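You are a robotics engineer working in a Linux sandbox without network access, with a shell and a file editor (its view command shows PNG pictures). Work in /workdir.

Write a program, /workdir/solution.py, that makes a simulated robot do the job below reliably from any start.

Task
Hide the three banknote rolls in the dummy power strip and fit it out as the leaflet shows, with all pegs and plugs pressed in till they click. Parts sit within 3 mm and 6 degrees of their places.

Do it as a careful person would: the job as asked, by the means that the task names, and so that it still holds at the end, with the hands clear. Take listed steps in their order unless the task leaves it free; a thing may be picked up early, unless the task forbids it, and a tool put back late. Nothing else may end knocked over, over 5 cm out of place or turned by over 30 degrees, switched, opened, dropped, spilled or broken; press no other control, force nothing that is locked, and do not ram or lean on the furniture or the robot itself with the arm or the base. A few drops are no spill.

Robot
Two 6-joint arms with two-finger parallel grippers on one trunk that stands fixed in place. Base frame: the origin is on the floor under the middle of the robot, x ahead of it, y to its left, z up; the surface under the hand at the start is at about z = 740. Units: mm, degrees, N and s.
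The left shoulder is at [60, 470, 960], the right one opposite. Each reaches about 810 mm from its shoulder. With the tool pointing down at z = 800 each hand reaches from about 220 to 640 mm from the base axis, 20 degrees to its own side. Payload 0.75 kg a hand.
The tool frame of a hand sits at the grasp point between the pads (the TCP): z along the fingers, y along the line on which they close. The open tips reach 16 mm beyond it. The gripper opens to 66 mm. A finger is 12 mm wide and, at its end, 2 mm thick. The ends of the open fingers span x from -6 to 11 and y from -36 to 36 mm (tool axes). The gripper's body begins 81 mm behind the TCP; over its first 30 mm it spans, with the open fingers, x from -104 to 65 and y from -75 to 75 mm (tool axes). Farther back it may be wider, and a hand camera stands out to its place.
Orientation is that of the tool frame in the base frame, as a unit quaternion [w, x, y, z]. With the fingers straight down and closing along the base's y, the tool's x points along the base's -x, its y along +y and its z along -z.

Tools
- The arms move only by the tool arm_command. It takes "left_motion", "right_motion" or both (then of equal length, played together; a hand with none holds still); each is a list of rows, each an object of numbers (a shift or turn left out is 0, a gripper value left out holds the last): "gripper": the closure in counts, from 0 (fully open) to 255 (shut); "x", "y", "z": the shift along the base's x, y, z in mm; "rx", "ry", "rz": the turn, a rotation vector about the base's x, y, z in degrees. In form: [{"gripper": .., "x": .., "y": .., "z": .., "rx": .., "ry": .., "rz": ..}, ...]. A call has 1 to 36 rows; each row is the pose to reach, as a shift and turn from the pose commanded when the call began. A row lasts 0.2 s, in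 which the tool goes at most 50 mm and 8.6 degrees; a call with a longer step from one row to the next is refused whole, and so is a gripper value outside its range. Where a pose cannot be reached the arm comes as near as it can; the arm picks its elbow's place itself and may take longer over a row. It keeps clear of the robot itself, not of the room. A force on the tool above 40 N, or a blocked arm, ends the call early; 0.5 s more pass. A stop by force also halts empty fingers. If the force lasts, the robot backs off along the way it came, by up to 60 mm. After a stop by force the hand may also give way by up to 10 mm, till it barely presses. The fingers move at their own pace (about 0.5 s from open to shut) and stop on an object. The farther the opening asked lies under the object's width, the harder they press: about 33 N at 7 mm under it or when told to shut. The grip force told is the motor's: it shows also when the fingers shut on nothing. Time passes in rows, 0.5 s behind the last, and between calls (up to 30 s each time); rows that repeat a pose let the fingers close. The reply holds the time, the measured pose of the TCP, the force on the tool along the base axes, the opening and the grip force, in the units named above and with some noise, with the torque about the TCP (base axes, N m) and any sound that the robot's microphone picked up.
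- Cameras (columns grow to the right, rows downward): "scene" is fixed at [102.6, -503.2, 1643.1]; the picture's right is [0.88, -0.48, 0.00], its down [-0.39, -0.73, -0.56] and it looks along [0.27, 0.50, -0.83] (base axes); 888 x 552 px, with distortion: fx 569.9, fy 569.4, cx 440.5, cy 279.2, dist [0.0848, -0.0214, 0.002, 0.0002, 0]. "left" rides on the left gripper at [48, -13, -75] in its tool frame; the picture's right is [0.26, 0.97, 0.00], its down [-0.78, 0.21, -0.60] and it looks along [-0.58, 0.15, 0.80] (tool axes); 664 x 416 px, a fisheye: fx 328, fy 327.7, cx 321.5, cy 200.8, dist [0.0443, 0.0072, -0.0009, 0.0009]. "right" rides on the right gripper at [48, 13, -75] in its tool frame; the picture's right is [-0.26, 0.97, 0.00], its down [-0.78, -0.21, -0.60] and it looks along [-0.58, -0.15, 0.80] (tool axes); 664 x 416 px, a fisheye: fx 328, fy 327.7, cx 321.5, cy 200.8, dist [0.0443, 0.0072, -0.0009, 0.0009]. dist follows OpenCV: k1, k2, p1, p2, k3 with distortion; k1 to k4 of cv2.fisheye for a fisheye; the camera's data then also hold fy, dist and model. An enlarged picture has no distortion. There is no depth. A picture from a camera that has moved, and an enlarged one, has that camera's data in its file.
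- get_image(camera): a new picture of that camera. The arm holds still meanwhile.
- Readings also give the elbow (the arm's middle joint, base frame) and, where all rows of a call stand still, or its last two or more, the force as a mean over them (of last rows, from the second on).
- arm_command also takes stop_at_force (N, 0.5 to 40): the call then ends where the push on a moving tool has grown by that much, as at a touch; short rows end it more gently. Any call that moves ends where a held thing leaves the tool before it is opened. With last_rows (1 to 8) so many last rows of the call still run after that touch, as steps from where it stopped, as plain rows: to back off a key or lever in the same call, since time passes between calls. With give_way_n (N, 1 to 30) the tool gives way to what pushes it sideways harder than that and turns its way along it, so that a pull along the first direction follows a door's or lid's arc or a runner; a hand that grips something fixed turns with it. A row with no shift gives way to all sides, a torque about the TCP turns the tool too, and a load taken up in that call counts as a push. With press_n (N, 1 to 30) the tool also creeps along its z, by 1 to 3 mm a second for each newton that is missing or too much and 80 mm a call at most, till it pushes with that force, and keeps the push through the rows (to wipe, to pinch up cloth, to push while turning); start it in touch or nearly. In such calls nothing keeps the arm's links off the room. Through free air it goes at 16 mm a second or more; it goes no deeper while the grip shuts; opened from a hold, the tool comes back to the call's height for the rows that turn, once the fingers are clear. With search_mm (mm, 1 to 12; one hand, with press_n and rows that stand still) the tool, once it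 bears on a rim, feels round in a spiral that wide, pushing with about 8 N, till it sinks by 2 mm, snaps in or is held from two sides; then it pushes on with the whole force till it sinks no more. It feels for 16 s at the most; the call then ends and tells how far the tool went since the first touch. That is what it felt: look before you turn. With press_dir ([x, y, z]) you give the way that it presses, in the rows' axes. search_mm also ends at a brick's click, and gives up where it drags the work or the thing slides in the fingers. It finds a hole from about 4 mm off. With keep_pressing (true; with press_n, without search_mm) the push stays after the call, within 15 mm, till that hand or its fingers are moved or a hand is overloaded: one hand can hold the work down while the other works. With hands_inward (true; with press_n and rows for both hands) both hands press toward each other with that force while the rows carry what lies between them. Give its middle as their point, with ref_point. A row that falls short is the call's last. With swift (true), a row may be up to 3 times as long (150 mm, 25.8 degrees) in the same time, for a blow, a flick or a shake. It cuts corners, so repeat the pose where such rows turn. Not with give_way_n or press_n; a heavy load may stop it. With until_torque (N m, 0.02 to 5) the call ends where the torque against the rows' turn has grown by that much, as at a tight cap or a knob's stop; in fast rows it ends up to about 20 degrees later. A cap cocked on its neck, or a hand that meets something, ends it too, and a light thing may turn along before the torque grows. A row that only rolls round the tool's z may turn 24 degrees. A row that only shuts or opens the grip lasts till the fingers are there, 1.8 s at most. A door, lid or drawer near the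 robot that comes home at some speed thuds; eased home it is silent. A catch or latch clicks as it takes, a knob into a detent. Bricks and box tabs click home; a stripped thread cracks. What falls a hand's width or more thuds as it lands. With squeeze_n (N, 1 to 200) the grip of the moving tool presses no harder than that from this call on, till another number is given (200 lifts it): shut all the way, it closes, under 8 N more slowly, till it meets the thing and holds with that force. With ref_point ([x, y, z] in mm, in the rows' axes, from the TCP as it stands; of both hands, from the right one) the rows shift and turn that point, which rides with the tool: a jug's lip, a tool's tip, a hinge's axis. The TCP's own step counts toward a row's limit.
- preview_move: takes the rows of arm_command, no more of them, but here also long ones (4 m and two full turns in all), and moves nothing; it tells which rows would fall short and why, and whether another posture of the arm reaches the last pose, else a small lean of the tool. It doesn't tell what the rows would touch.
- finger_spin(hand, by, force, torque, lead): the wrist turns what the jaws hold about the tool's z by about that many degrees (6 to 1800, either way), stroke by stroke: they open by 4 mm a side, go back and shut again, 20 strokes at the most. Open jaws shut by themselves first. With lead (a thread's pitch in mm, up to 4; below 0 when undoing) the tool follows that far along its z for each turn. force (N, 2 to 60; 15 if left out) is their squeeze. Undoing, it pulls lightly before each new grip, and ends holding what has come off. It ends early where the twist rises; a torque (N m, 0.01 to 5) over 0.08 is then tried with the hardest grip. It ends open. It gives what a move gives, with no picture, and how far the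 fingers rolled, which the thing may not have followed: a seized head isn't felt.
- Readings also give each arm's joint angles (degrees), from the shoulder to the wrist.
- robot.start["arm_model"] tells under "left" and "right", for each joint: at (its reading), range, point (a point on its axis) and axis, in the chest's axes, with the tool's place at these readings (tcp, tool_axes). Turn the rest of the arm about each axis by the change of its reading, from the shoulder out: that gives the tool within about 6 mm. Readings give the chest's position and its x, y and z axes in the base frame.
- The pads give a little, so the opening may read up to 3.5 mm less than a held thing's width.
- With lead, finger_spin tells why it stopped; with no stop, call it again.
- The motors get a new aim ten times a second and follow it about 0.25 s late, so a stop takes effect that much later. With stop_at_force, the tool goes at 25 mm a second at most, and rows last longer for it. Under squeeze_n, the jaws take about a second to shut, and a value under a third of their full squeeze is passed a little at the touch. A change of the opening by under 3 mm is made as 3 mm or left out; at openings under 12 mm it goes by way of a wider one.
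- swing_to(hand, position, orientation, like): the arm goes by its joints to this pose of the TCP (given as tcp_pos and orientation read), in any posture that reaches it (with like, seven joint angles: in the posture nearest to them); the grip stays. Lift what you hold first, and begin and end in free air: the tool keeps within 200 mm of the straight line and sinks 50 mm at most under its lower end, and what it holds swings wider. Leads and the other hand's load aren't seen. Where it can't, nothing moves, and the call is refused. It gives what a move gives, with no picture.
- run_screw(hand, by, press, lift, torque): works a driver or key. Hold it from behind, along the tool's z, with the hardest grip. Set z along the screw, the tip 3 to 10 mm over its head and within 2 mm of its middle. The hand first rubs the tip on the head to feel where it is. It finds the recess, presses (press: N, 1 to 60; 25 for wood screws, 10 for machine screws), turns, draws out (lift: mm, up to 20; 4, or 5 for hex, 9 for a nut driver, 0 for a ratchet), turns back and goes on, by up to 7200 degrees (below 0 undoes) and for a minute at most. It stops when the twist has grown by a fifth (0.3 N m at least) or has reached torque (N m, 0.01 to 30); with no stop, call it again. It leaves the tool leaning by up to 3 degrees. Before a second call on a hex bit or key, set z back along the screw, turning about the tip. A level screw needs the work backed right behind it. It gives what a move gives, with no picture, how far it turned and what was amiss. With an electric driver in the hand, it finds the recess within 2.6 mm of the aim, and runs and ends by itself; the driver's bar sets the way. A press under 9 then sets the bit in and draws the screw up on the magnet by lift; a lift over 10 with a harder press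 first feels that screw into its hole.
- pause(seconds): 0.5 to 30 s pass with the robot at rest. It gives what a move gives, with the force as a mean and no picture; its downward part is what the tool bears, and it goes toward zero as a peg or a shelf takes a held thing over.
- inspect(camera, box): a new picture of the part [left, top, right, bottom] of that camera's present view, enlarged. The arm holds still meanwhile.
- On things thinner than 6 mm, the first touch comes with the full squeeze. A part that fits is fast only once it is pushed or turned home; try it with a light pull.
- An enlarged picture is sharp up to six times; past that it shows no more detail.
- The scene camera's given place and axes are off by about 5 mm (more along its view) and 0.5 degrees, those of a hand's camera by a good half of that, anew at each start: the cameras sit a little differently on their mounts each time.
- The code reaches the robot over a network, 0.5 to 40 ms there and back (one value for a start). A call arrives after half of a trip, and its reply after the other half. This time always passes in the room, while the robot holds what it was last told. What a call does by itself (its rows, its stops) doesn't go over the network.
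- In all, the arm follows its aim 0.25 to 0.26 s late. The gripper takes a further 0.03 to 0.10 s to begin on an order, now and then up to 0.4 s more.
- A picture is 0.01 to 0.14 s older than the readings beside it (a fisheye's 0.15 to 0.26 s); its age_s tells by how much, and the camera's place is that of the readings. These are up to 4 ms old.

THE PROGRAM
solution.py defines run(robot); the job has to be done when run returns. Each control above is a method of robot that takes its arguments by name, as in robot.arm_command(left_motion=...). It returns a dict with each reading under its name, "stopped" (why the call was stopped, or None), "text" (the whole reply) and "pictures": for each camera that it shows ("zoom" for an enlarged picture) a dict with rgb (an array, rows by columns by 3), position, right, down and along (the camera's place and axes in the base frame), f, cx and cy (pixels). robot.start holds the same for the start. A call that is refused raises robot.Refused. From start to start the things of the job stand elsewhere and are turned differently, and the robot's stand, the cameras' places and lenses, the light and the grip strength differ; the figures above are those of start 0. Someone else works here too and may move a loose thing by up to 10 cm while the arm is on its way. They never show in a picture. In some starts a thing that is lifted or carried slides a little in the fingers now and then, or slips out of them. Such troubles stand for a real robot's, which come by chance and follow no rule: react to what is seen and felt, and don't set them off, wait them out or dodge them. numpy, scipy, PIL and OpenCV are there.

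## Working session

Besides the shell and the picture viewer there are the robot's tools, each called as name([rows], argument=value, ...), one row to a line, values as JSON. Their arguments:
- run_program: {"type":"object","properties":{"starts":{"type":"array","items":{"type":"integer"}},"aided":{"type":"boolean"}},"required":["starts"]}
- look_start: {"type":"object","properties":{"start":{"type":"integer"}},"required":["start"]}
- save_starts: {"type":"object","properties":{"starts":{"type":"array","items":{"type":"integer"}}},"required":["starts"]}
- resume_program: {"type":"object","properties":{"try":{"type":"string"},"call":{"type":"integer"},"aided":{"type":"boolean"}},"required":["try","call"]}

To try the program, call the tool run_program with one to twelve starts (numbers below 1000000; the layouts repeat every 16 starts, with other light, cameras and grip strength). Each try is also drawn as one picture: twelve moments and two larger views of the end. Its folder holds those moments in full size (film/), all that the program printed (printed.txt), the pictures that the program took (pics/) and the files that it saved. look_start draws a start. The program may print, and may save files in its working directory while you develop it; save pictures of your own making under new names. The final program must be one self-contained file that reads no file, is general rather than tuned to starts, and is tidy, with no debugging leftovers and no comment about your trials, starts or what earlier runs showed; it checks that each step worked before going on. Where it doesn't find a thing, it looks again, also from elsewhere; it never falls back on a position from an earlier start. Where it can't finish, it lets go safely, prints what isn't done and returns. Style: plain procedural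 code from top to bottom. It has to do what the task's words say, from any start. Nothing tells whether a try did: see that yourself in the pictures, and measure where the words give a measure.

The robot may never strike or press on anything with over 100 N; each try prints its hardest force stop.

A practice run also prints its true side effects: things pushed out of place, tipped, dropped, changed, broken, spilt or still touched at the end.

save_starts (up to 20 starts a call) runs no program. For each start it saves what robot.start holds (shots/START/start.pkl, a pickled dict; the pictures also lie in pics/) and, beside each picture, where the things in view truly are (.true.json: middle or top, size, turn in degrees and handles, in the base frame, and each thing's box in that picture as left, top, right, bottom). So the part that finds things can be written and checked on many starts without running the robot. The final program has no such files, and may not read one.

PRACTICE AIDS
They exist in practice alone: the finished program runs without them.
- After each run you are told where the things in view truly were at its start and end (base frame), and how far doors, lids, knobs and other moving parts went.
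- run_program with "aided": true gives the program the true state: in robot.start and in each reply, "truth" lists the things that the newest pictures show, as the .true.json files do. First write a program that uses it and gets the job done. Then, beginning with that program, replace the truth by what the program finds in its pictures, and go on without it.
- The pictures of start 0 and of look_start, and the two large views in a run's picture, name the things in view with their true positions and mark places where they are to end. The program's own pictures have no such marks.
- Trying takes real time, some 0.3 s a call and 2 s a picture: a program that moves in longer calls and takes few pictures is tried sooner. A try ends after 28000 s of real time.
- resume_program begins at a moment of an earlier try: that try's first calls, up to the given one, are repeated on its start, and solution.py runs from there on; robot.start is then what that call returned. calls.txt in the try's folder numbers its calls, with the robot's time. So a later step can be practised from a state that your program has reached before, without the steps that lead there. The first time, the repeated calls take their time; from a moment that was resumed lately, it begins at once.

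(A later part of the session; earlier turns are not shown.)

```bash
cd /workdir; cat src/e_arms.py src/f_look.py
```

```text
# ---------------------------------------------------------------- where the hands truly are
# The readings err by the stand's place, by joint offsets, by the joints' flex under gravity and by a small
# local rest. A Kalman filter learns these errors from every picture of a hand's camera.

ROBOT = {}
PLACE, OFFSETS, FLEX, LOCAL = (slice(k, k + 6) for k in range(0, 24, 6))
ERROR_MEANS = np.r_[np.zeros(12), 0, -0.3, 0.5, 1.7, 1.7, 0, np.zeros(6)]
ERROR_SIGMAS = np.r_[8, 7, 7, 0.3, 0.3, 0.5, 0.9, 0.9, 0.8, 2.3, 1.4, 2.5, 0, 0.7, 0.7, 0.8, 1, 0, 0.9, 0.9, 0.9, 0.25, 0.25, 0.25]


def levers(hand, q):
    """The lever of the hand's weight about each joint, as a share of a link's length."""
    pose, axes, points = chain(hand, q)
    return -np.cross(axes, apply(pose, (0, 0, -110)) - points)[:, 2] / 300


def stand_pose(hand):
    return motion(np.zeros(3), ARM[hand]['error'][PLACE]) @ ROBOT['stand']


def bent(hand, q):
    error = ARM[hand]['error']
    return q + error[OFFSETS] + error[FLEX] * levers(hand, q)


def tool_pose(hand, q=None):
    """The true pose of the tool in the board's frame, for the joint readings q or else the present ones."""
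    q = ARM[hand]['joints'] if q is None else q
    return nudged(stand_pose(hand) @ forward(hand, bent(hand, q)), ARM[hand]['error'][LOCAL])


def joints_for(hand, pose):
    true = backward(hand, inverse(stand_pose(hand)) @ nudged(pose, -ARM[hand]['error'][LOCAL]))[0]
    q = true
    for _ in range(3):
        q = q + true - bent(hand, q)
    return q


def carried(lever):
    """How a step about one point reads about another point, which lies the lever away from it."""
    return np.block([[np.eye(3), np.radians(np.cross(np.eye(3), lever)).T], [np.zeros((3, 3)), np.eye(3)]])


def error_slopes(hand, point):
    """The tool's step about the point per unit of each error."""
    q = ARM[hand]['joints']
    joints = jacobian(hand, bent(hand, q), apply(inverse(stand_pose(hand)), point))
    return np.hstack([carried(point), joints, joints * levers(hand, q), carried(point - tool_pose(hand)[:3, 3])])


def add_doubt(hand, which, mm, degrees):
    ARM[hand]['doubt'][which, which] += spread(mm, degrees)


def take_readings(reply):
    ROBOT['clock'] = reply['clock']
    for hand in HANDS:
        arm, q = ARM[hand], read_joints(hand, reply)
        keep = np.ones(24)
        keep[LOCAL] = np.exp(-length(q - arm['joints']) / 40)
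        arm['error'] = arm['error'] * keep
        arm['doubt'] = arm['doubt'] * np.outer(keep, keep) + np.diag((1 - keep ** 2) * ERROR_SIGMAS ** 2)
        arm['joints'], arm['width'] = q, reply[hand + '_grip_width']
        arm['wrench'] = np.r_[reply.get(hand + '_mean force', reply[hand + '_ft_force']), 1000 * np.array(reply[hand + '_moment'])]


def learn_arms(start):
    for hand in HANDS:
        learn_links(hand, start)
        q = read_joints(hand, start)
        ARM[hand].update(joints=q, aim=q + sag(hand, q), error=ERROR_MEANS, doubt=np.diag(ERROR_SIGMAS ** 2), load=None,
                         camera=inverse(forward(hand, q)) @ new_view(start['pictures'][hand])['pose'],
                         width=start[hand + '_grip_width'])


def gripper_bodies(pose, width):
    return [(PALM, pose)] + [(FINGERS[side], pose @ shift(0, side * width / 2, 0)) for side in (-1, 1)]


def link_bodies(hand, q):
    _, axes, points = chain(hand, bent(hand, q))
    bodies = [(LENS, tool_pose(hand, q))]
    for start, end in ((points[1], points[2]), (points[2], points[3])):
        along = unit(end - start)
        bodies.append((LINK, stand_pose(hand) @ frame(np.c_[along, axes[1], np.cross(along, axes[1])], start)))
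    return bodies


def robot_bodies(camera):
    """What of the robot can stand in the way of that camera."""
    bodies = [(STAND, ROBOT['stand'])]
    for hand in HANDS:
        bodies += gripper_bodies(tool_pose(hand), ARM[hand]['width'])[camera == hand:]
        bodies += link_bodies(hand, ARM[hand]['joints']) if camera != hand else []
    return bodies


# ---------------------------------------------------------------- moving the arms
# A joint stays put until its aim leads it by more than its friction, so each aim is set that much ahead.

FRICTION = np.array([0.18, 0.17, 0.38, 0.15, 0.27, 0.21])
LOAD_FRICTION = np.array([0, 0.63, 0.13, 0, 0, 0])
CREEP = np.array([0.1, 0.02, 0.15, 0.04, 0.12, 0.1])
SAG = np.array([0, -0.75, -0.3, 0, 0, 0])
ROW_KEYS = ('x', 'y', 'z', 'rx', 'ry', 'rz')


class Setback(Exception):
    """A step did not work out, so the hands back off and it is taken up anew."""


def call(control, **arguments):
    """Use a control of the robot, take its readings and count the clicks that it heard."""
    try:
        reply = getattr(ROBOT['api'], control)(**arguments)
    except ROBOT['api'].Refused as refusal:
        raise Setback(str(refusal))
    heard = ' '.join(line for line in reply['text'].splitlines() if line.startswith('heard'))
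    ROBOT['clicks'] += 'snap' in heard or 'click' in heard
    if control == 'arm_command':
        take_readings(reply)
    return reply


def sag(hand, q):
    return SAG * levers(hand, q)


def play(hand, q=None):
    """By how much each joint's aim may differ from it before it moves."""
    return FRICTION + LOAD_FRICTION * np.abs(levers(hand, ARM[hand]['joints'] if q is None else q))


def lead(hand):
    """By how much each joint's aim is ahead of it."""
    arm = ARM[hand]
    return arm['aim'] - arm['joints'] - sag(hand, arm['joints'])


def idle_lead(hand):
    return lead(hand).clip(-play(hand), play(hand))


def learn_lead(hand, before, gain):
    """After a move in free air, the joints that turned are at the end of their play and the others within it."""
    turned = ARM[hand]['joints'] - before
    surely = np.clip((np.abs(turned) - CREEP * play(hand)) / 0.3, 0, 1)
    ARM[hand]['aim'] = ARM[hand]['aim'] + gain * (surely * np.sign(turned) * play(hand) * (1 - CREEP)
                                                  + (1 - surely) * idle_lead(hand) - lead(hand))


def closure(width):
    """The gripper's counts for an opening."""
    return int(round(np.interp(width, [0, 5.9, 18.9, 35, 50, 66], [255, 230, 180, 120, 60, 0])))


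def command(poses, width=None, **options):
    """Send each hand its list of aims, given as poses in the robot's base frame. Returns why it stopped, or None."""
    for first in range(0, len(next(iter(poses.values()))), 36):
        for hand, path in poses.items():
            start = forward(hand, ARM[hand]['aim'])
            rows = [dict(zip(ROW_KEYS, step_between(start, pose).round(3).tolist())) for pose in path[first:first + 36]]
            if width is not None:
                rows[0]['gripper'] = closure(width)
            options[hand + '_motion'] = rows
        stopped = call('arm_command', **options)['stopped']
        for hand, path in poses.items():
            ARM[hand]['aim'] = ARM[hand]['joints'] if stopped else backward(hand, path[first:first + 36][-1])[0]
        if stopped and 'left the tool' in stopped:
            raise Setback('it slipped out of the fingers')
        if stopped:
            return stopped
    return None


def follow(paths, width=None, pace=1.0):
    """Take each hand through its joint waypoints, in free air."""
    aims, before = {}, {}
    for hand, path in paths.items():
        q, ahead, aims[hand] = ARM[hand]['joints'], lead(hand).clip(-play(hand), play(hand)) / play(hand), [ARM[hand]['aim']]
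        for goal in path:
            ahead = np.where(np.abs(goal - q) > 0.03, np.sign(goal - q), ahead)
            aims[hand] += [p + sag(hand, p) + ahead * play(hand, p) for p in np.linspace(q, goal, 2 + int(length(goal - q) / 8))]
            q = goal
        before[hand] = np.where((q - ARM[hand]['joints']) * ahead > 1.5, ahead, 0)
    spans = {}
    for hand, path in aims.items():
        poses = [forward(hand, aim) for aim in path]
        spans[hand] = np.cumsum([0] + [1e-6 + max(*distance(a, b) / (40, 7), np.abs(p - q).max() / 7)
                                       for a, b, p, q in zip(poses, poses[1:], path, path[1:])])
    longest = max(span[-1] for span in spans.values()) / pace
    speeds = np.minimum(1, 0.2 * np.minimum(2 * np.arange(1, 4 + int(longest + 1)), np.arange(3 + int(longest + 1), 0, -1)))
    shares = np.r_[np.cumsum(speeds) / speeds.sum(), 1, 1]
    stopped = command({hand: [forward(hand, np.array([np.interp(share * spans[hand][-1], spans[hand], column)
                                                      for column in np.transpose(aims[hand])])) for share in shares]
                       for hand in paths}, width)
    if stopped:
        raise Setback(stopped)
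    for hand in paths:
        learn_lead(hand, ARM[hand]['joints'] - before[hand], 1)


def straight(goals, **options):
    """Move each tool on a straight line to its goal."""
    steps = {hand: step_between(tool_pose(hand), goal) for hand, goal in goals.items()}
    count = 1 + int(max(length(step) for step in steps.values()) / 15)
    follow({hand: [joints_for(hand, nudged(tool_pose(hand), step * k / count)) for k in range(1, count + 1)]
            for hand, step in steps.items()}, **options)


def nudge(goals, spots, free=True):
    """Bring a spot of each tool (in its own frame) to where it is at the goal, by a pure shift of the aim.

    Small turns of the aim are not followed well, so the shift is solved from how the joints take up their play.
    """
    poses, before = {}, {hand: ARM[hand]['joints'] for hand in goals}
    for hand, goal in goals.items():
        q, ahead, spot, slack = before[hand], lead(hand), apply(tool_pose(hand), spots[hand]), play(hand)
        wanted = apply(goal, spots[hand]) - spot
        slopes = jacobian(hand, bent(hand, q), apply(inverse(stand_pose(hand)), spot))[:3]
        turns = np.linalg.inv(jacobian(hand, ARM[hand]['aim']))[:, :3]
        wanted, offsets = wanted * min(1, 15 / (length(wanted) + 1e-6)), np.zeros((1, 3))
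        for scatter in (4 + length(wanted) / 2) * 0.62 ** np.arange(12):
            offsets = np.vstack([offsets, offsets[RANDOM.integers(len(offsets), size=400)] + scatter * RANDOM.normal(size=(400, 3))])
            after = ahead + offsets @ turns.T
            moves = after - (1 - CREEP) * after.clip(-slack, slack)
            costs = length((moves @ slopes.T - wanted) * (1, 1, 0.5)) ** 2 + 0.15 * length(moves * length(slopes.T)) + 0.002 * length(offsets) ** 2 / (1 + length(wanted))
            offsets = offsets[np.argsort(costs)[:10]]
        poses[hand] = [shift(offsets[0]) @ forward(hand, ARM[hand]['aim'])] * 4
    stopped = command(poses)
    for hand in goals if free and not stopped else ():
        learn_lead(hand, before[hand], 0.6)
    return not stopped


def misses(goals, spots):
    return np.array([apply(tool_pose(hand), spots[hand]) - apply(goal, spots[hand]) for hand, goal in goals.items()])


def settle(goals, spots, tolerance, tries=5):
    """Nudge the spots until each is within the tolerance of its goal; a miss in height counts less."""
    for _ in range(tries):
        off = [hand for hand, miss in zip(goals, misses(goals, spots)) if length(miss * (1, 1, 0.35)) > tolerance]
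        if not off or not nudge({hand: goals[hand] for hand in off}, spots):
            break
    return length(misses(goals, spots) * (1, 1, 0.35)).max()


def set_width(hands, width, **options):
    command({hand: [forward(hand, ARM[hand]['aim'])] * 4 for hand in hands}, width, **options)


# ---------------------------------------------------------------- looking
# A part is a dict of its shape, its pose (None while it is lost) and the covariance of that pose.

PARTS = {}


def body(part):
    return part['shape'], part['pose']


def placed_parts(*but):
    """The parts that lie somewhere known."""
    but = but + tuple(ARM[hand]['load'] for hand in HANDS)
    return [part for part in PARTS.values() if part['pose'] is not None and not any(part is other for other in but)]


def screens_for(*parts):
    """Everything that may hide these parts."""
    return [BOARD] + [body(other) for other in PARTS.values()
                      if other['pose'] is not None and not any(other is part for part in parts)]


def tempered(information, mm=0.15, degrees=0.1):
    """The information, limited by how true the shapes are."""
    return information @ np.linalg.inv(np.eye(6) + spread(mm, degrees) @ information)


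def narrowed(covariance, information):
    return covariance @ np.linalg.inv(np.eye(6) + information @ covariance)


def place_view(hand, view):
    view.update(pose=tool_pose(hand) @ ARM[hand]['camera'], screens=robot_bodies(hand), camera=hand)
    if ARM[hand]['load'] is not None:
        ARM[hand]['load']['pose'] = tool_pose(hand) @ ARM[hand]['grip']
    return view


def holders(part):
    return [hand for hand in HANDS if ARM[hand]['load'] is part]


def hand_view(hand):
    return place_view(hand, new_view(call('get_image', camera=hand)['pictures'][hand]))


def hand_doubt(hand, point):
    slopes = error_slopes(hand, point)
    return slopes @ ARM[hand]['doubt'] @ slopes.T


def correct_hand(hand, pivot, step, information, covariance):
    """Take the hand's share of a fitted step; the covariance is that of the hand and the fitted bodies together."""
    arm = ARM[hand]
    gain = arm['doubt'] @ error_slopes(hand, pivot).T
    weights = np.linalg.solve(covariance + 1e-9 * np.eye(6), step)
    pose = inverse(motion(pivot, hand_doubt(hand, pivot) @ weights)) @ tool_pose(hand)
    arm['error'] = arm['error'] - gain @ weights
    arm['error'][LOCAL] += step_between(tool_pose(hand), pose)
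    arm['doubt'] = arm['doubt'] - gain @ information @ np.linalg.inv(np.eye(6) + covariance @ information) @ gain.T


def take_bearings(hand, view, *but):
    """Correct the hand's pose by the board and the seated parts in the view. Returns the share that matched."""
    known = [part for part in placed_parts(*but) if part['seated']]
    bodies, pivot, best = [BOARD] + [body(part) for part in known], tool_pose(hand)[:3, 3], None
    for mm, degrees in ((0, 0), (4, 1)):
        covariance = hand_doubt(hand, pivot) + spread(mm, degrees)
        step, information, count, share = fit([view], bodies, screens_for(*known)[1:], pivot, covariance)
        if best is None or share > best[0] + 0.15:
            best = share, step, information, covariance, mm, degrees
        if share > 0.55 or count < 60:
            break
    share, step, information, covariance, mm, degrees = best
    if share > 0.35 and count > 25:
        add_doubt(hand, LOCAL, mm, degrees)
        correct_hand(hand, pivot, step, tempered(information), covariance)
        place_view(hand, view)
    return share


def look(hand, *but):
    view = hand_view(hand)
    take_bearings(hand, view, *but)
    view['doubt'] = hand_doubt(hand, apply(view['pose'], (0, 0, 150)))
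    return view


def observe(part, view):
    """Sharpen the pose of a lying part, and of the hand whose view it is."""
    hand, pivot = view['camera'], part['pose'][:3, 3]
    doubt = part['doubt'] + spread(0.3, 0.3, 0.1, 0.1, 0.1, 0.5)
    covariance = doubt + hand_doubt(hand, pivot)
    step, information, _, _ = fit([view], [body(part)], screens_for(part), pivot, covariance)
    seen, information = inverse(view['pose']) @ nudged(part['pose'], step), tempered(information, 0.2, 0.3)
    correct_hand(hand, pivot, step, information, covariance)
    part['pose'] = place_view(hand, view)['pose'] @ seen
    part['doubt'] = doubt - doubt @ information @ np.linalg.inv(np.eye(6) + covariance @ information) @ doubt


def calibrate_camera(hand, views):
    """Find how the camera sits on the hand from pictures of its open fingers."""
    arm = ARM[hand]
    views = [dict(view, pose=arm['camera'], screens=[]) for view in views]
    pivot = arm['camera'][:3, 3]
    step, _, _, share = fit(views, [(finger_lines(arm['width']), frame())], [], pivot, spread(2.5, 0.3))
    if share > 0.4:
        arm['camera'] = inverse(motion(pivot, step)) @ arm['camera']
    return share


def find_board(picture):
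    """Place the robot's base frame and the leaflet in the board's frame by a picture of the scene camera."""
    view, best = new_view(picture), None
    camera, bodies = view['pose'], [BOARD, (PARTS['deck']['shape'], PARTS['deck']['homes'][0])]
    for _ in range(5):
        ROBOT['stand'] = stand = shift(-528, -50, -748)
        for covariance in (spread(60, 60, 6, 0.6, 0.6, 1.5), spread(2, 0.3)):
            view['pose'] = stand @ camera
            step, _, _, share = fit([view], bodies, [], np.zeros(3), covariance)
            ROBOT['stand'] = stand = inverse(motion(np.zeros(3), step)) @ stand
            view['screens'] = robot_bodies('scene')
        if best is None or share > best[0]:
            best = share, stand, view['screens']
        if share > 0.65:
            break
        view['screens'] = []
    share, stand, view['screens'] = best
    view['pose'] = stand @ camera
    ROBOT['stand'] = motion(view['pose'][:3, 3], np.r_[0, 0, 0, step_between(stand, frame())[3:5], 0]) @ stand
    find_leaflet(view)
    ROBOT.pop('heights', None)
    return share > 0.5


def find_leaflet(view):
    guess, best = shift(135, 10, TABLE) @ turn(EY, 32), (0.0, None)
    for _ in range(4):
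        step, _, _, share = fit([view], [(LEAFLET, guess)], [], guess[:3, 3], spread(22, 45, 1.5, 0.3, 2.5, 4))
        best = max(best, (share, nudged(guess, step)), key=lambda pair: pair[0])
        if best[0] > 0.75:
            break
    ROBOT['leaflet'] = best[1] if best[0] > 0.45 else shift(100, 10, TABLE) @ turn(EY, 28)
```

```bash
cd /workdir; cat src/g_space.py src/h_find.py
```

```text
# ---------------------------------------------------------------- free space

CELL = 2.0
MAP_CORNER = np.array([-800.0, -760.0])
MAP_SIZE = (620, 740)


def map_cells(points):
    cell = ((points[..., :2] - MAP_CORNER) / CELL).astype(np.int32)
    return cell[..., 0].clip(0, MAP_SIZE[0] - 1), cell[..., 1].clip(0, MAP_SIZE[1] - 1)


def draw_heights(heights, bodies):
    for corners, planes in zip(*solids_of(bodies)):
        cell = np.stack(map_cells(corners), 1)
        low, high = cell.min(0), cell.max(0) + 1
        mask = cv2.fillConvexPoly(np.zeros(high - low, np.uint8), cv2.convexHull(np.ascontiguousarray((cell - low)[:, ::-1])), 1)
        x, y = (MAP_CORNER[k] + CELL * (np.arange(low[k], high[k]) + 0.5) for k in (0, 1))
        top = np.full(mask.shape, corners[:, 2].max())
        for a, b, c, d in planes[planes[:, 2] > 0.3]:
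            top = np.minimum(top, -(a * x[:, None] + b * y + d) / c)
        patch = heights[low[0]:high[0], low[1]:high[1]]
        patch[:] = np.where(mask > 0, np.maximum(patch, top), patch)
    return heights


def height_map(*but):
    """The height of everything but these parts and the held ones."""
    if 'heights' not in ROBOT:
        room = [BOARD, (LEAFLET, ROBOT['leaflet']), (STAND, ROBOT['stand']), (WALL, frame())]
        ROBOT['heights'] = draw_heights(np.full(MAP_SIZE, TABLE, np.float32), room)
    bodies = [body(part) for part in placed_parts(*but)]
    return draw_heights(ROBOT['heights'].copy(), bodies) if bodies else ROBOT['heights'].copy()


def widened(heights, mm):
    size = 2 * int(round(mm / CELL)) + 1
    return cv2.dilate(heights, cv2.getStructuringElement(cv2.MORPH_ELLIPSE, (size, size)))


def skin(shape, pitch, margin=0.0):
    """Points on the surface of a shape whose solids have eight corners each, blown up by the margin."""
    points = []
    for corners in shape['corners'][:, :8]:
        corners = (corners + margin * np.sign(corners - corners.mean(0))).reshape(2, 2, 2, 3)
        counts = [2 + int(length(np.diff(corners, axis=k)).max() / pitch) for k in range(3)]
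        shares = grid(*[np.linspace(0, 1, count) for count in counts])
        weights = np.stack([1 - shares, shares], -1)[np.any(shares % 1 == 0, 1)]
        points.append(np.einsum('ni,nj,nk,ijkl->nl', weights[:, 0], weights[:, 1], weights[:, 2], corners))
    return np.vstack(points)


FINGER_SKIN = np.vstack([skin({'corners': FINGERS[1]['corners'][:1]}, 5.5), skin({'corners': FINGERS[1]['corners'][1:]}, 14, 1.5)])
PALM_SKIN = np.vstack([skin(PALM, 30, 4), skin(LENS, 24, 3)])
PALM_CORNERS = np.vstack([skin(PALM, 200, 4), skin(LENS, 200, 3)])


def gripper_points(width, rough=False):
    finger, palm = (FINGERS[1]['corners'][:, :8].reshape(-1, 3), PALM_CORNERS) if rough else (FINGER_SKIN, PALM_SKIN)
    finger = finger + (0, width / 2, 0)
    return np.vstack([finger, finger * (1, -1, 1), palm])


def headroom(heights, poses, points):
    """For each pose, the least height of the points above the map."""
    moved = points.astype(np.float32) @ np.swapaxes(poses[..., :3, :3], -1, -2).astype(np.float32)
    moved += poses[..., None, :3, 3].astype(np.float32)
    return np.min(moved[..., 2] - heights[map_cells(moved)], -1)


def strain(hand, poses, slack=0):
    """How awkward each tool pose is for the arm; infinite where a joint passes its bounds by more than the slack."""
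    q = backward(hand, inverse(stand_pose(hand)) @ poses)[0]
    margins = np.stack([q[..., 0] + 45, 95 - q[..., 0], q[..., 1] + 30, 68 - q[..., 1], 168 - q[..., 2], 165 - np.abs(q[..., 3]),
                        q[..., 4] - 14, 120 - q[..., 4], 165 - np.abs(q[..., 5]), 1.2 * (q[..., 2] - 33)], -1)
    cost = np.sum(np.square(np.clip(1 - margins / 25, 0, 1)), -1) * 0.4 + np.abs(q[..., 3]) / 600 + np.abs(q[..., 5]) / 900
    return np.where(margins.min(-1) > -slack, cost, np.inf)


def hand_points(hand):
    """Points of the gripper and of what it holds, in the tool's frame."""
    arm = ARM[hand]
    held = [] if arm['load'] is None else [apply(arm['grip'], np.vstack([arm['load']['points'], arm['load']['shape']['faces'][:, :3]]))]
    return np.vstack([gripper_points(arm['width'])] + held)


def raised(hand, pose, height):
    """Joint angles for the pose lifted by the height, drawn in toward the shoulder where the reach ends."""
    pose = shift(0, 0, height) @ pose
    for _ in range(int(height / 6)):
        if joints_for(hand, pose)[2] > 42:
            break
        pose = shift(3 * unit((apply(stand_pose(hand), ARM[hand]['shoulder']) - pose[:3, 3]) * (1, 1, 0))) @ pose
    return joints_for(hand, pose)


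def route(hand, goal):
    """Joint waypoints to the goal, as low as the things on the way allow."""
    heights, points, start = widened(height_map(), 8), hand_points(hand), tool_pose(hand)
    best = None
    for level, homeward in itertools.product((0, 45, 70, 100, 140, 190, 250), (0, 0.4)):
        path = [raised(hand, pose, max(0, level - pose[2, 3])) for pose in (start, goal)]
        path.insert(1, (1 - homeward) * np.mean(path, 0) + homeward * HOME)
        count = 3 + int(length(path[2] - path[0]) / 5)
        poses = np.array([tool_pose(hand, q) for a, b in zip(path, path[1:]) for q in np.linspace(a, b, count)])
        away = np.minimum(length(poses[:, :2, 3] - start[:2, 3]), length(poses[:, :2, 3] - goal[:2, 3]))
        slack = np.min(headroom(heights, poses, points) - np.minimum(22, 4 + away / 2))
        if best is None or slack > best[0]:
            best = slack, level, path
        if slack > 0:
            break
    _, level, path = best
    rise, fall = ([raised(hand, pose, height) for height in np.arange(0, level - pose[2, 3], 25)] for pose in (start, goal))
    return rise[1:] + path + fall[::-1]


def travel(hand, goal, **options):
    follow({hand: route(hand, goal)}, **options)


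HOME = np.array([25.0, -15, 100, 0, 85, 0])


def park(hand):
    if length(ARM[hand]['joints'] - HOME) > 5:
        travel(hand, tool_pose(hand, HOME))


def other(hand):
    return HANDS[1 - HANDS.index(hand)]


def viewpoint(hand, point, gap, direction=EZ):
    """A free pose from which the hand's camera looks at the point from about that direction, and its cost."""
    poses = np.array([shift(point) @ turn(EZ, yaw) @ turn(EY, -tilt) @ DOWNWARD for yaw in range(0, 360, 20) for tilt in range(-50, 51, 10)])
    poses = np.concatenate([poses @ shift(5, 0, -gap - more) for more in (0, 40, 90, 150)])
    cameras = poses[:, :3, :3] @ ARM[hand]['camera'][:3, 3] + poses[:, :3, 3]
    costs = strain(hand, poses) + 4 * (1 - unit(cameras - point) @ direction) + length(cameras - point) / 150
    costs[headroom(widened(height_map(), 14), poses, gripper_points(66)) < 25] = np.inf
    return costs.min(), hand, poses[np.argmin(costs)]


# ---------------------------------------------------------------- finding the parts

FLAT = spread(2.5, 2.5, 0.4, 0.7, 0.7, 6)
LEANING = spread(3, 3, 4, 7, 7, 6)
BOARD_TINT = {}


def colour_gains(view):
    """For each pixel of the picture at half size and each colour, from -1 (surely not it) to 1 (surely it)."""
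    if 'gains' not in view:
        logs = np.log(cv2.resize(view['rgb'], None, fx=0.5, fy=0.5, interpolation=cv2.INTER_AREA) + 10)
        faces = visible_faces(view, [BOARD], screens_for()[1:])
        faces = faces[faces[:, 6] == COLOURS.index('board')]
        if len(faces) > 12 or view['camera'] not in BOARD_TINT:
            BOARD_TINT[view['camera']] = np.median(sample(logs, project(view, faces[:, :3]) / 2), 0)
        red, green, blue = np.moveaxis(logs - BOARD_TINT[view['camera']], -1, 0)
        features = red - green, blue - green, (red + green + blue) / 3
        fits = np.array([-4 * np.log1p(sum(((f - m) / s) ** 2 for f, m, s in zip(features, tint, tint[3:])) / 6)
                         - float(np.log(np.prod(tint[3:]))) for tint in TINTS.values()])
        view['gains'] = np.tanh((fits - fits.max(0) + 2) / 1.5)
    return view['gains']


def agreement(view, bodies, screens, blur, moves=np.zeros((1, 2))):
    """How well the bodies' colours and edges agree with the picture, for each move (pixels) of them.

    Returns the mean for the colours, the area seen, the mean for the edges and the length seen.
    """
    faces, edges, gains = visible_faces(view, bodies, screens), visible_edges(view, bodies, screens), colour_gains(view)
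    pixels, across = edge_pixels(view, edges)
    colour = gains[(faces[:, 6].astype(int),) + cells(gains[0], (project(view, faces[:, :3]) + moves[:, None]) / 2 - 0.25)]
    area, outline = faces[:, 7].sum() + 1e-6, edges[:, 6].sum() + 1e-6
    return colour @ faces[:, 7] / area, area, on_edges(view, pixels + moves[:, None], across, blur) @ edges[:, 6] / outline, outline


def merit(colour, area, edge, outline):
    return colour * area + 12 * (edge - 0.4) * outline


def screens_before(view, point, radius, screens):
    """The solids that reach into the line of sight to the ball round the point, as one body."""
    corners, planes = solids_of(screens + view['screens'])
    eye, centres = view['pose'][:3, 3], corners.mean(1)
    share = np.clip((centres - eye) @ (point - eye) / length(point - eye) ** 2, 0, 1)
    near = length(eye + share[:, None] * (point - eye) - centres) < radius + length(corners - centres[:, None]).max(1)
    return [({'corners': corners[near], 'planes': planes[near]}, frame())]


def ground(points):
    """The height of the board or the table under the points."""
    return np.where((np.abs(points[..., 0] + 75) < 159) & (np.abs(points[..., 1]) < 419), 0.0, TABLE)


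def likely_spots(part, colour, view, raised_up):
    """Places on the ground, or on top of other things, where a colour of the part shows that nothing known explains."""
    xs, ys = np.arange(-290, 330, 4), np.arange(-560, 620, 4)
    points = np.stack(np.meshgrid(xs, ys, [0.0], indexing='ij'), -1).reshape(-1, 3)
    heights = height_map(part)[map_cells(points)]
    points[:, 2] = heights if raised_up else ground(points)
    usable = (heights < 65) & ((heights > ground(points) + 1) == raised_up)
    middles, eye = points + apply(part['rests'][0], part['middle']), view['pose'][:3, 3]
    gains = colour_gains(view)
    pixels = cells(gains[0], project(view, middles) / 2)
    gain = gains[colour][pixels].clip(0) * in_picture(view, middles) * (length(middles - eye) < 420)
    if colour == COLOURS.index('white'):
        gain *= np.where(ground(points) < 0, 0.6, 1) * (1.3 - 0.5 * gains[COLOURS.index('grey')][pixels].clip(0))
    alike = [body(other) for other in placed_parts(part) if np.any(other['shape']['faces'][:, 6] == colour)
             or other['name'] == 'deck']
    alike += [(BASE, frame())] * (COLOURS[colour] in ('white', 'black'))
    some = np.nonzero(gain > 0)[0]
    far = middles[some] + 60 * unit(middles[some] - eye)
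    gain[some[hidden(far, eye, alike + view['screens'] + [(LEAFLET, ROBOT['leaflet'])])]] = 0
    gain = gain.reshape(len(xs), len(ys)).astype(np.float32)
    size = np.sqrt(np.sum(part['shape']['faces'][part['shape']['faces'][:, 6] == colour, 7])) / 28
    blobs = cv2.GaussianBlur(gain, (0, 0), size) - 0.8 * cv2.GaussianBlur(gain, (0, 0), 3 * size)
    peaks = np.nonzero(((blobs == cv2.dilate(blobs, np.ones((9, 9)))) & (blobs > 0.07)).ravel() & usable)[0]
    return [(blobs.ravel()[k], points[k]) for k in peaks]


def rough_poses(part, view, spot, screens, count):
    """The resting poses near the spot that agree best with the view."""
    middle = spot + apply(part['rests'][0], part['middle'])
    offsets = grid(*[np.arange(-15, 16, 3)] * 2, [0])
    moves = project(view, middle + offsets) - project(view, middle)
    screens, view = screens_before(view, middle, part['radius'], screens), dict(view, screens=[])
    found = []
    for k, rest in enumerate(part['rests']):
        folds = len(part['twins']) if abs(rest[2, 2]) > 0.999 else 1
        for yaw in np.arange(0, 360 / folds, 15):
            pose = shift(spot) @ turn(EZ, yaw) @ rest
            merits = merit(*agreement(view, [(part['shape'], pose)], screens, 2 * pixels_per_mm(view, middle), moves))
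            found.append((merits.max() * (1 - 0.1 * (k > 0)), shift(offsets[np.argmax(merits)]) @ pose))
    return [pose for _, pose in sorted(found, key=lambda pair: -pair[0])[:count]]


def rating(part, pose, view, screens):
    """The merit of the pose, how much of the part is in view and the quality (up to 1) of the match."""
    blur = max(1.3, 0.8 * pixels_per_mm(view, pose[:3, 3]))
    colour, area, edge, outline = agreement(view, [(part['shape'], pose)], screens, blur)
    faces = moved_samples(pose, part['shape']['faces'])
    seen = area / np.sum(faces[:, 7] * np.sum(unit(view['pose'][:3, 3] - faces[:, :3]) * faces[:, 3:6], 1).clip(1e-3))
    return merit(colour[0], area, edge[0], outline), seen, 0.4 * colour[0] + 0.6 * (edge[0] - 0.3) / 0.55


def best_of(part, view, guesses, screens, doubts=(FLAT, LEANING)):
    """Fit each guess and keep the best, as a dict of its pose, doubt and rating."""
    edge_distances(view)
    results = []
    for doubt in doubts:
        for guess in guesses:
            pivot = guess[:3, 3]
            pose = nudged(guess, fit([view], [(part['shape'], guess)], screens, pivot, doubt + view['doubt'])[0])
            worth, seen, quality = rating(part, pose, view, screens)
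            results.append({'merit': worth - 0.06 * abs(worth) * (doubt is LEANING), 'seen': seen, 'quality': quality,
                            'pose': pose, 'guess': guess, 'doubt': doubt})
        results.sort(key=lambda result: -result['merit'])
        guesses = [result['guess'] for result in results[:3]]
    return results[0]


def is_found(result, least=0.55):
    return result is not None and result['quality'] > least and result['seen'] > 0.3


def search(part, views):
    """Look for the part in the views. Returns the best result, which may be a poor one, or None."""
    screens, results = screens_for(part), []
    taken = [other['pose'][:3, 3] for other in placed_parts(part)]
    homes = [pose for pose in [part['last']] + part['homes'] if pose is not None and all(length(pose[:3, 3] - t) > 12 for t in taken)]
    for pose, view in itertools.product(homes, views):
        _, seen, quality = rating(part, pose, view, screens)
        if seen > 0.3 and quality > 0.1:
            results.append(best_of(part, view, [pose], screens, [FLAT]))
    if not part['sites'] and not any(is_found(result, 0.7) for result in results):
        guesses = [shift(offset) @ homes[0] for offset in grid((-50, -25, 0, 25), range(-100, 101, 25), [0])]
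        results += [best_of(part, view, guesses, screens, [spread(10, 10, 0.5, 0.3, 0.3, 3)]) for view in views]
    for raised_up in (False, True) if part['sites'] else ():
        spots = [pair + (view,) for view in views for colour in part['colours'] for pair in likely_spots(part, colour, view, raised_up)]
        for _, spot, view in sorted(spots, key=lambda triple: -triple[0])[:4]:
            if any(is_found(result, 0.75) for result in results):
                break
            results.append(best_of(part, view, rough_poses(part, view, spot, screens, 6), screens))
    heights, middles = height_map(part), [apply(result['pose'], part['middle']) for result in results]
    results = [result for result, middle in zip(results, middles) if heights[map_cells(middle)] < middle[2] or not part['sites']]
    return max(results, key=lambda result: result['quality'] * min(1, result['seen'] / 0.5), default=None)


def adopt(part, result):
    """Take the result as the part's pose, in the one of its look-alike turns that is nearest to the last pose."""
    twins = list(part['twins']) + [turn(EX, 180) @ twin for twin in part['twins'] if part['name'].startswith('roll')]
    last = next(pose for pose in [part['last']] + part['homes'] + [frame()] if pose is not None)
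    part['pose'] = part['last'] = max((result['pose'] @ twin for twin in twins), key=lambda pose: np.sum(pose[:3, :3] * last[:3, :3]))
    part['doubt'] = result['doubt']


def lose(part):
    part.update(last=part['last'] if part['pose'] is None else part['pose'], pose=None, seated=False)


def look_at(point, gap, direction=EZ, hands=HANDS):
    """A view of the point by the hand that is better placed for it, or None if neither gets there."""
    cost, hand, pose = min((viewpoint(hand, point, gap, direction) for hand in hands), key=lambda choice: choice[0])
    if cost == np.inf:
        return None
    clear_for(hand, pose)
    travel(hand, pose, width=66)
    return look(hand)


def clear_for(hand, pose):
    """Park the other hand unless it is far from where this one goes."""
    there = tool_pose(other(hand))[:3, 3]
    if SIDE[hand] * (pose[1, 3] - there[1]) < 380 or SIDE[hand] * (tool_pose(hand)[1, 3] - there[1]) < 380:
        park(other(hand))


SURVEY = [(x, side * y, 10) for side in (1, -1) for x, y in ((-100, 90), (-160, 310), (-10, 330), (130, 290))] + [(110, -120, 10)]


def look_for(parts, spots):
    """Look down at one spot after another until all the parts are found."""
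    views = []
    for spot in spots:
        view = look_at(np.array(spot, float), 150)
        views += [view] if view else []
        for part in parts:
            result = search(part, [view]) if view and part['pose'] is None else None
            if is_found(result, 0.75) and result['seen'] > 0.5:
                adopt(part, result)
        if all(part['pose'] is not None for part in parts):
            return
    for part in parts:
        result = search(part, views) if part['pose'] is None else None
        if is_found(result):
            adopt(part, result)


def locate(part):
    """Make sure of the part's pose from close by, and look for it if it has gone. Returns whether it is found."""
    for attempt in range(4):
        if part['pose'] is None:
            near = np.zeros(3) if part['last'] is None else part['last'][:3, 3]
            look_for([part], [near * (1, 1, 0)] + sorted(SURVEY, key=lambda spot: length(spot - near)))
        if part['pose'] is None:
            return False
        middle, axis = apply(part['pose'], part['middle']), part['pose'][:3, 2]
        slant = 0.6 * axis * (1, 1, 0) + 0.3 * attempt * unit(RANDOM.normal(size=3)) * (1, 1, 0)
        view = look_at(middle, 75 if part['sites'] else 150, unit(EZ - slant))
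        if view is None:
            continue
        screens, guesses = screens_for(part), [part['pose']]
        if part['sites']:
            floor = ground(middle) if apply(part['pose'], part['points'])[:, 2].min() < 4 else apply(part['pose'], part['points'])[:, 2].min()
            guesses += rough_poses(part, view, np.r_[middle[:2], floor], screens, 6)
        result = best_of(part, view, guesses, screens)
        if not is_found(result, 0.6):
            lose(part)
            result = search(part, [view])
        if is_found(result, 0.6):
            adopt(part, result)
            observe(part, view)
            if length(apply(part['pose'], part['middle']) - middle) < 25:
                return True
    return part['pose'] is not None
```

```bash
cd /workdir; cat src/i_plan.py src/k_job.py dev/tap.py dev/e6.py dev/e3.py
```

```text
# ---------------------------------------------------------------- choosing grasps
# A grasp is the tool's pose in the part's frame. Where no one grasp serves both to take a part and to seat it,
# the part is put down on the way, turned or within the other hand's reach, and taken anew.

ROOMS = (0, 2, 4, 8)
ROOM_COSTS = np.array([1.6, 0.7, 0.25, 0, np.inf])
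RELAY_COST = 1.5


def grasps_of(part, skews=((0, 0),)):
    """The grasps (by kind and by the part's look-alike turns), their widths and their costs.

    A skew turns the jaws off the faces, about the tool's x and z.
    """
    if skews not in part:
        found = []
        for (height, line, width), angle in itertools.product(part['sites'], range(0, 360, 5 if len(skews) == 1 else 10)):
            sideways = unit(np.cross(line, EX if line[2] else EZ))
            grasp = frame(np.c_[sideways, line, np.cross(sideways, line)], height * EZ) @ turn(EY, angle)
            points = apply(grasp @ shift(-PINCH), gripper_points(width + 3))
            points = points[length(points - part['middle']) < part['radius']]
            if not np.any(np.all(part['shape']['planes'] @ np.c_[points, np.ones(len(points))].T < 0, 1)):
                for about_x, about_z in skews:
                    skew = np.radians(np.hypot(about_x, about_z))
                    found.append((part['twins'] @ grasp @ turn(EX, about_x) @ turn(EZ, about_z) @ shift(-PINCH),
                                  round(width + (width * 0.4 + 6) * skew),
                                  abs(height - part['middle'][2]) / 60 + abs(line[2]) + 6 * skew))
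        part[skews] = [np.array(column) for column in zip(*found)]
    return part[skews]


def room_maps(*but):
    heights = height_map(*but)
    return [widened(heights, room) for room in ROOMS]


def tool_costs(hand, tools, widths, maps, rough=False, drop=0.0, slack=0):
    """For tool poses and the widths held: their costs, the room round the fingers and the height needed above them.

    With a drop, the tool may stay that much higher.
    """
    costs, grades, lifts = np.full(tools.shape[:-2], np.inf), np.full(tools.shape[:-2], -1), np.zeros(tools.shape[:-2])
    upright = (tools[..., 2, 2] < -0.35) & (np.abs(tools[..., 2, 1]) < 0.6 + slack / 60)
    costs[upright] = strain(hand, tools[upright], slack) + 1.2 * (1 + tools[upright][:, 2, 2]) + 3 * tools[upright][:, 2, 1] ** 2
    for width in np.unique(widths):
        points, chosen = gripper_points(width + 4, rough), np.isfinite(costs) & (widths == width)
        for grade, heights in enumerate(maps):
            lift = np.zeros(costs.shape)
            lift[chosen] = np.maximum(0, 1.2 - slack / 4 - headroom(heights, tools[chosen], points))
            chosen &= lift <= drop
            better = chosen & (ROOM_COSTS[grade] + 0.2 * lift < ROOM_COSTS[grades] + 0.2 * lifts)
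            grades[better], lifts[better] = grade, lift[better]
    return costs + ROOM_COSTS[grades] + 0.2 * lifts, np.take(ROOMS, grades), lifts


def seat_pose(part):
    """Where the part belongs, going by the true pose of the part under it once that is seated."""
    under = PARTS.get(part['under'])
    return part['seat'] if under is None else (under['pose'] if under['seated'] else seat_pose(under)) @ part['seat']


def seat_costs(part, hand, grasps, widths, maps, slack=0):
    tools = seat_pose(part) @ grasps
    costs, rooms, lifts = tool_costs(hand, tools, widths, maps, drop=part['drop'], slack=slack)
    sight = unit(tools[..., :3, :3] @ (ARM[hand]['camera'][:3, 3] - PINCH))
    return costs + 0.8 * (1 - sight[..., 2]), rooms, lifts


def relay_poses(part, heights):
    """Poses in which the part can be put down on the way; a roll is laid in a pocket of the deck."""
    if part['name'].startswith('roll'):
        return np.array([PARTS['deck']['pose'] @ shift(0, y, 16) @ turn(EZ, yaw) @ part['rests'][0]
                         for y in range(-135, 136, 54) for yaw in range(0, 360, 180)])
    points = grid(np.arange(-200, 60, 10), np.arange(-380, 381, 10), [0])
    free = cv2.distanceTransform((heights == 0).astype(np.uint8), cv2.DIST_L2, 5)[map_cells(points)] * CELL
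    costs = length(points[:, :2] - ROBOT['stand'][:2, 3] - (380, 0)) - 3 * np.minimum(free, 55)
    costs[free < part['radius'] + 4] = np.inf
    spots = []
    while len(spots) < 6 and np.isfinite(costs.min()):
        spots.append(points[np.argmin(costs)])
        costs[length(points - spots[-1]) < 75] = np.inf
    rests = [rest for rest in part['rests'] if min(abs(rest[2, 2]), 1 - abs(rest[2, 2])) < 0.15]
    return np.array([shift(spot) @ turn(EZ, yaw) @ rest for spot in spots for rest in rests for yaw in range(0, 360, 30)]).reshape(-1, 4, 4)


def relay_plan(part, maps):
    """The relay poses, the cost of going on from each, and each hand's cost of going on with each kind of grasp."""
    grasps, widths, own = grasps_of(part)
    to_seat = {hand: seat_costs(part, hand, grasps, widths[:, None], maps)[0].min(1) for hand in HANDS}
    relays = relay_poses(part, maps[0]).astype(np.float32)
    there = {hand: np.concatenate([tool_costs(hand, some[:, None, None] @ grasps.astype(np.float32), widths[:, None], maps[2:3], True)[0].min(-1)
                                   for some in np.array_split(relays, 6)]) - ROOM_COSTS[0] for hand in HANDS}
    holding = to_seat
    for _ in range(3):
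        onward = RELAY_COST + np.min([there[hand] + own + holding[hand] for hand in HANDS], (0, 2))
        holding = {hand: np.minimum(to_seat[hand], np.min(there[hand] + onward[:, None], 0, initial=np.inf)) for hand in HANDS}
    return relays, onward, holding


def choose_grasp(part):
    """The grasp (by hand), the width and the finger room with which to take the part; None if there is no way."""
    maps = room_maps(part)
    holding = relay_plan(part, maps)[2]
    skews = tuple((x, z) for x in (0, 14, -14) for z in (0, 13, -13, 25, -25) if abs(x) + abs(z) < 30)
    for (grasps, widths, own), slack in ((grasps_of(part), 0), (grasps_of(part), 4), (grasps_of(part, skews), 4)):
        to_take = [tool_costs(hand, part['pose'] @ grasps, widths[:, None], maps, slack=slack) for hand in HANDS]
        totals = np.array([costs + (own + (np.minimum(holding[hand], 50) if len(own) == len(holding[hand]) else 0))[:, None]
                           for hand, (costs, _, _) in zip(HANDS, to_take)])
        totals += part['setbacks'] * RANDOM.uniform(0, 0.4, totals.shape)
        k, kind, twin = np.unravel_index(np.argmin(totals), totals.shape)
        if totals.min() < 50:
            return {'grasps': {HANDS[k]: grasps[kind, twin]}, 'width': widths[kind], 'room': to_take[k][1][kind, twin],
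                    'skew': len(own) != len(holding['left']), 'cost': totals.min()}
    return None


def choose_ends(part):
    """The grasps with which both hands carry a long part, near its ends; None if there is no way."""
    maps, grasps, height = room_maps(part), {}, part['points'][:, 2].max() - 3.5
    for hand in HANDS:
        side = SIDE[hand]
        tries = np.array([shift(0, side * y, height) @ turn(EX, side * lean) @ turn(EZ, yaw) @ DOWNWARD @ shift(-PINCH)
                          for y in (108, 135) for lean in range(0, -51, -5) for yaw in (90, -90)])
        costs = seat_costs(part, hand, tries, np.array(58.0), maps)[0] + tool_costs(hand, part['pose'] @ tries, np.array(58.0), maps, slack=4)[0]
        costs += 0.02 * np.maximum(0, 190 - side * (tries @ (0, 0, -120, 1))[:, 1])
        if costs.min() == np.inf:
            return None
        grasps[hand] = tries[np.argmin(costs)]
    return {'grasps': grasps, 'width': 58, 'room': 8, 'skew': False, 'cost': 0}


def choose_place(part, due):
    """Where to put the held part: its pose, whether that is its seat, the finger room and the height to let go from."""
    if not part['sites']:
        return {'seat': True, 'twin': frame(), 'room': 8, 'lift': 0, 'cost': 0}
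    hand, maps = holders(part)[0], room_maps()
    grasps, width = part['twins'] @ inverse(ARM[hand]['grip']), np.array(ARM[hand]['width'] + 1)
    relays, onward, _ = relay_plan(part, maps)
    seat = seat_costs(part, hand, grasps, width, maps, 4)
    relay = tool_costs(hand, relays[:, None] @ grasps, width, maps, drop=6, slack=4)
    costs, rooms, lifts = (np.vstack([a, b]) for a, b in zip(seat, relay))
    costs[0] += 0 if due else np.inf
    costs[1:] += np.minimum(onward, 50)[:, None] + 0.5 * relay[2]
    k, twin = np.unravel_index(np.argmin(costs), costs.shape)
    if costs.min() == np.inf:
        raise Setback('there is no place to put it')
    return {'pose': relays[k - 1], 'seat': k == 0, 'twin': part['twins'][twin], 'room': rooms[k, twin], 'lift': lifts[k, twin], 'cost': costs.min()}


def cost_after(part, earlier):
    """The cost of taking and seating the part once the earlier parts are in their seats."""
    if part['pose'] is None:
        return 0
    poses = [other['pose'] for other in earlier]
    for other in earlier:
        other['pose'] = other['pose'] if other['seated'] else seat_pose(other)
    plan = choose_grasp(part)
    for other, pose in zip(earlier, poses):
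        other['pose'] = pose
    return 100 if plan is None else plan['cost']


def best_order(row):
    """The order in which the parts of a row of seats are least in each other's way."""
    costs, totals = {}, {}
    for order in itertools.permutations(range(len(row))):
        keys = [(k, tuple(j for j in (k - 1, k + 1) if j in order[:n])) for n, k in enumerate(order)]
        for k, beside in set(keys) - set(costs):
            costs[k, beside] = cost_after(row[k], [row[j] for j in beside])
        totals[order] = sum(costs[key] for key in keys)
    return [row[k] for k in min(totals, key=totals.get)]


# ---------------------------------------------------------------- the job


def off_seat(part):
    """The step from the part's seat to its pose, in the nearest of its look-alike turns."""
    twins = list(part['twins']) + [turn(EX, 180) @ twin for twin in part['twins'] if part['name'].startswith('roll')]
    return min((step_between(seat_pose(part), part['pose'] @ twin) for twin in twins), key=lambda step: length(step[3:]))


def in_mouth(part):
    """Whether the part stands in its seat, if not yet all the way down."""
    off = off_seat(part)
    return length(off[:2]) < 3.5 and off[2] < part['depth'] - 2 and length(off[3:]) < 12


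def judge_seat(part):
    """Mark the part as seated if it is seen down in its seat and has been pressed home where it needs that."""
    off = off_seat(part)
    say('   off seat', off, part['pressed'])
    if in_mouth(part) and (part['pressed'] >= 2 and off[2] < 4 if part['clicks'] else off[2] < 2.2 and length(off[3:5]) < 4):
        part['pose'] = part['last'] = nudged(seat_pose(part), np.clip(off, -0.6, 0.6) * (1, 1, 0, 0, 0, 1) * bool(part['sites']))
        part.update(seated=True, doubt=spread(0.5, 0.5, 0.2, 0.2, 0.2, 0.8 if part['sites'] else 0.15))


def back_off(part):
    """After a setback, take stock of what the hands hold and lift them clear."""
    hands = holders(part)
    call('arm_command', **{hand + '_motion': [{}] * 4 for hand in HANDS})
    if any(ARM[hand]['width'] < 2.5 for hand in hands):
        part['pose'] = tool_pose(hands[0]) @ ARM[hands[0]]['grip']
        for hand in hands:
            ARM[hand]['load'] = None
        set_width(hands, 66)
        lose(part)
    low = [hand for hand in HANDS if tool_pose(hand)[2, 3] < 150]
    if low:
        straight({hand: drawn_back(tool_pose(hand), 30) for hand in low}, pace=0.5)


def advance(part, due):
    """One round of work on the part: find it, then take it and put it down or press it home. Returns whether that is all."""
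    if not holders(part):
        if not locate(part):
            raise Setback('it is not to be seen')
        if due:
            judge_seat(part)
        if part['seated']:
            return True
        if part['clicks'] and due and in_mouth(part) and part['pressed'] < 4:
            watch(part, [press_home(part)])
            judge_seat(part)
            return part['seated']
        plan = choose_grasp(part) if part['sites'] else choose_ends(part)
        if plan is None:
            raise Setback('there is no way to take it')
        say('   plan', plan['cost'], plan['room'], plan['width'], [(h, (part['pose'] @ g)[:3, 2]) for h, g in plan['grasps'].items()], part['pose'][:3, 3])
        take(part, plan)
    hands = holders(part)
    if put(part, due):
        if part['clicks'] and not part['pressed']:
            hands = [press_home(part)]
        watch(part, hands)
        judge_seat(part)
    return part['seated'] or not due


def work_on(part, due=True, rounds=10):
    """Bring the part to its seat, or only to a better place if it is not due yet. Returns whether that worked."""
    trouble = None
    for _ in range(rounds):
        say(part['name'], _, ROBOT['clock'])
        try:
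            if trouble:
                back_off(part)
            trouble = None
            if advance(part, due):
                return True
        except Setback as setback:
            say('   SETBACK', setback)
            print('%s: %s' % (part['name'], setback))
            trouble = setback
            part['setbacks'] += 1
    return False


def begin(robot):
    ROBOT.update(api=robot, clicks=0)
    PARTS.update(new_parts())
    learn_arms(robot.start)
    say('board', find_board(robot.start['pictures']['scene']), ROBOT['stand'][:3, 3])
    for hand in HANDS:
        first = new_view(robot.start['pictures'][hand])
        follow({hand: [HOME]})
        say('calib', calibrate_camera(hand, [first, hand_view(hand)]))
    say('board', find_board(robot.get_image(camera='scene')['pictures']['scene']), ROBOT['stand'][:3, 3])
    for hand in HANDS:
        view = look_at(np.array([-30, SIDE[hand] * 110, 15.0]), 150, hands=[hand])
        snapshot('first', view, hand=hand)


import pickle, copy, glob, os
OUT = open('log.txt', 'w')
CALLS = [0]


class Counted:
    def __init__(self, robot):
        self.robot, self.start, self.Refused = robot, robot.start, robot.Refused

    def __getattr__(self, name):
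        def call(**kw):
            CALLS[0] += 1
            reply = getattr(self.robot, name)(**kw)
            if name != 'get_image':
                extra = [l for l in reply['text'].split('\n') if any(w in l.lower() for w in ('sound', 'click', 'thud', 'short', 'heard', 'press', 'search', 'gave', 'sank'))]
                if extra or reply['stopped']: say('      #%d' % CALLS[0], name, reply['stopped'], extra)
            elif 'truth' in reply:
                TRUTH[:] = [reply['truth']]
            return reply
        return call


TRUTH = []


def say(*a):
    with np.printoptions(suppress=True, precision=2, linewidth=250):
        print(*[str(round(float(x), 2) if isinstance(x, (float, np.floating)) else x).replace('array', '').replace('\n', '') for x in a], file=OUT, flush=True)


def packed(view):
    d = {k: v for k, v in view.items() if k not in ('rgb', 'distances', 'screens', 'gains')}
    d['png'] = cv2.imencode('.png', view['rgb'].astype(np.uint8))[1]
    return d


def state():
    arms = {h: {k: (v['name'] if k == 'load' and v is not None else copy.deepcopy(v)) for k, v in ARM[h].items()} for h in HANDS}
    parts = {n: {k: copy.deepcopy(p.get(k)) for k in ('pose', 'doubt', 'seated', 'last', 'setbacks', 'pressed')} for n, p in PARTS.items()}
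    return dict(arms=arms, parts=parts, robot={k: copy.deepcopy(ROBOT[k]) for k in ROBOT if k not in ('api', 'heights')}, call=CALLS[0])


def snapshot(tag, view=None, **more):
    with open('trace.pkl', 'ab') as f:
        pickle.dump(dict(state(), tag=tag, view=None if view is None else packed(view), truth=TRUTH[0] if TRUTH else None, **more), f)


def checkpoint(tag):
    reply = ROBOT['api'].pause(seconds=0.5); take_readings(reply)
    say('=== #%d' % CALLS[0], tag, 'clock', ROBOT['clock'], 'cpu', time.process_time())
    key = '_'.join('%d' % round(x / 2) for h in HANDS for x in reply[h + '_tcp_pos'])
    os.makedirs('states', exist_ok=True)
    pickle.dump(dict(state(), where=np.r_[reply['left_tcp_pos'], reply['right_tcp_pos']]), open('states/%d.pkl' % CALLS[0], 'wb'))


def restore(robot):
    S = robot.start; where = np.r_[S['left_tcp_pos'], S['right_tcp_pos']]
    k = os.getcwd().split('start')[-1].split('_')[0]
    found = [pickle.load(open(f, 'rb')) for f in glob.glob('/workdir/runs/*_start%s*/states/*.pkl' % k)]
    st = min(found, key=lambda s: length(s['where'] - where) + abs(s['robot']['clock'] - S['clock']))
    say('restored', st['call'], length(st['where'] - where), st['robot']['clock'] - S['clock'])
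    PARTS.update(new_parts()); ROBOT.update(dict(clicks=0), **st['robot'], api=robot); CALLS[0] = st['call']
    for n, p in st['parts'].items(): PARTS[n].update(p)
    for h, a in st['arms'].items(): ARM[h] = dict(a, load=PARTS.get(a['load']))


def run(robot):
    robot = Counted(robot)
    restore(robot)
    for p in PARTS.values():
        if p['seated']:
            p['pose'] = seat_pose(p); p['doubt'] = spread(0.5, 0.5, 0.2, 0.2, 0.2, 0.8 if p['sites'] else 0.15)
    raw = robot.robot
    class Loud:
        Refused = raw.Refused
        def __getattr__(self, name):
            def f(**kw):
                r = getattr(raw, name)(**kw)
                if 'press_n' in kw: say('TEXT', {k: v for k, v in kw.items() if 'motion' not in k}, ' | '.join(l for l in r['text'].split('\n') if not any(w in l for w in ('orientation', 'joint ang', 'elbow', 'chest', 'grasp_f'))), list(r.keys()) if CALLS[0] % 50 == 0 else '')
                return r
            return f
    robot.robot = Loud()
    globals()['PUSH_LOOK'] = True
    PARTS['stick']['pose'] = PARTS['stick']['homes'][0]; PARTS['stick']['doubt'] = FLAT
    for name in LAST.split(','):
        checkpoint(name)
        say('RESULT', name, work_on(PARTS[name], rounds=3))
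    checkpoint('end')


ORDER = ['deck', 'frame', 'roll 1', 'roll 2', 'roll 3', 'stick', 'yellow socket', 'green socket', 'blue socket', 'repeller', 'night light', 'red socket', 'adaptor', 'switch', 'left peg', 'right peg', 'charger']
JOB = ['roll 1', 'roll 2', 'roll 3', 'deck', 'yellow socket', 'red socket', 'green socket', 'switch', 'blue socket', 'frame', 'left peg', 'right peg', 'night light', 'repeller', 'charger', 'adaptor', 'stick']


def run(robot):
    robot = Counted(robot)
    if robot.start['clock'] > 1:
        restore(robot)
    else:
        begin(robot)
        look_for([PARTS[n] for n in ORDER], SURVEY)
        say('missing', [n for n in ORDER if PARTS[n]['pose'] is None])
        snapshot('survey')
    for name in JOB[:JOB.index(LAST) + 1]:
        if not PARTS[name]['seated']:
            checkpoint(name)
            if not fit_in(PARTS[name]):
                print('failed', name)
                if JOB.index(name) < 10: break
    checkpoint('end')
```

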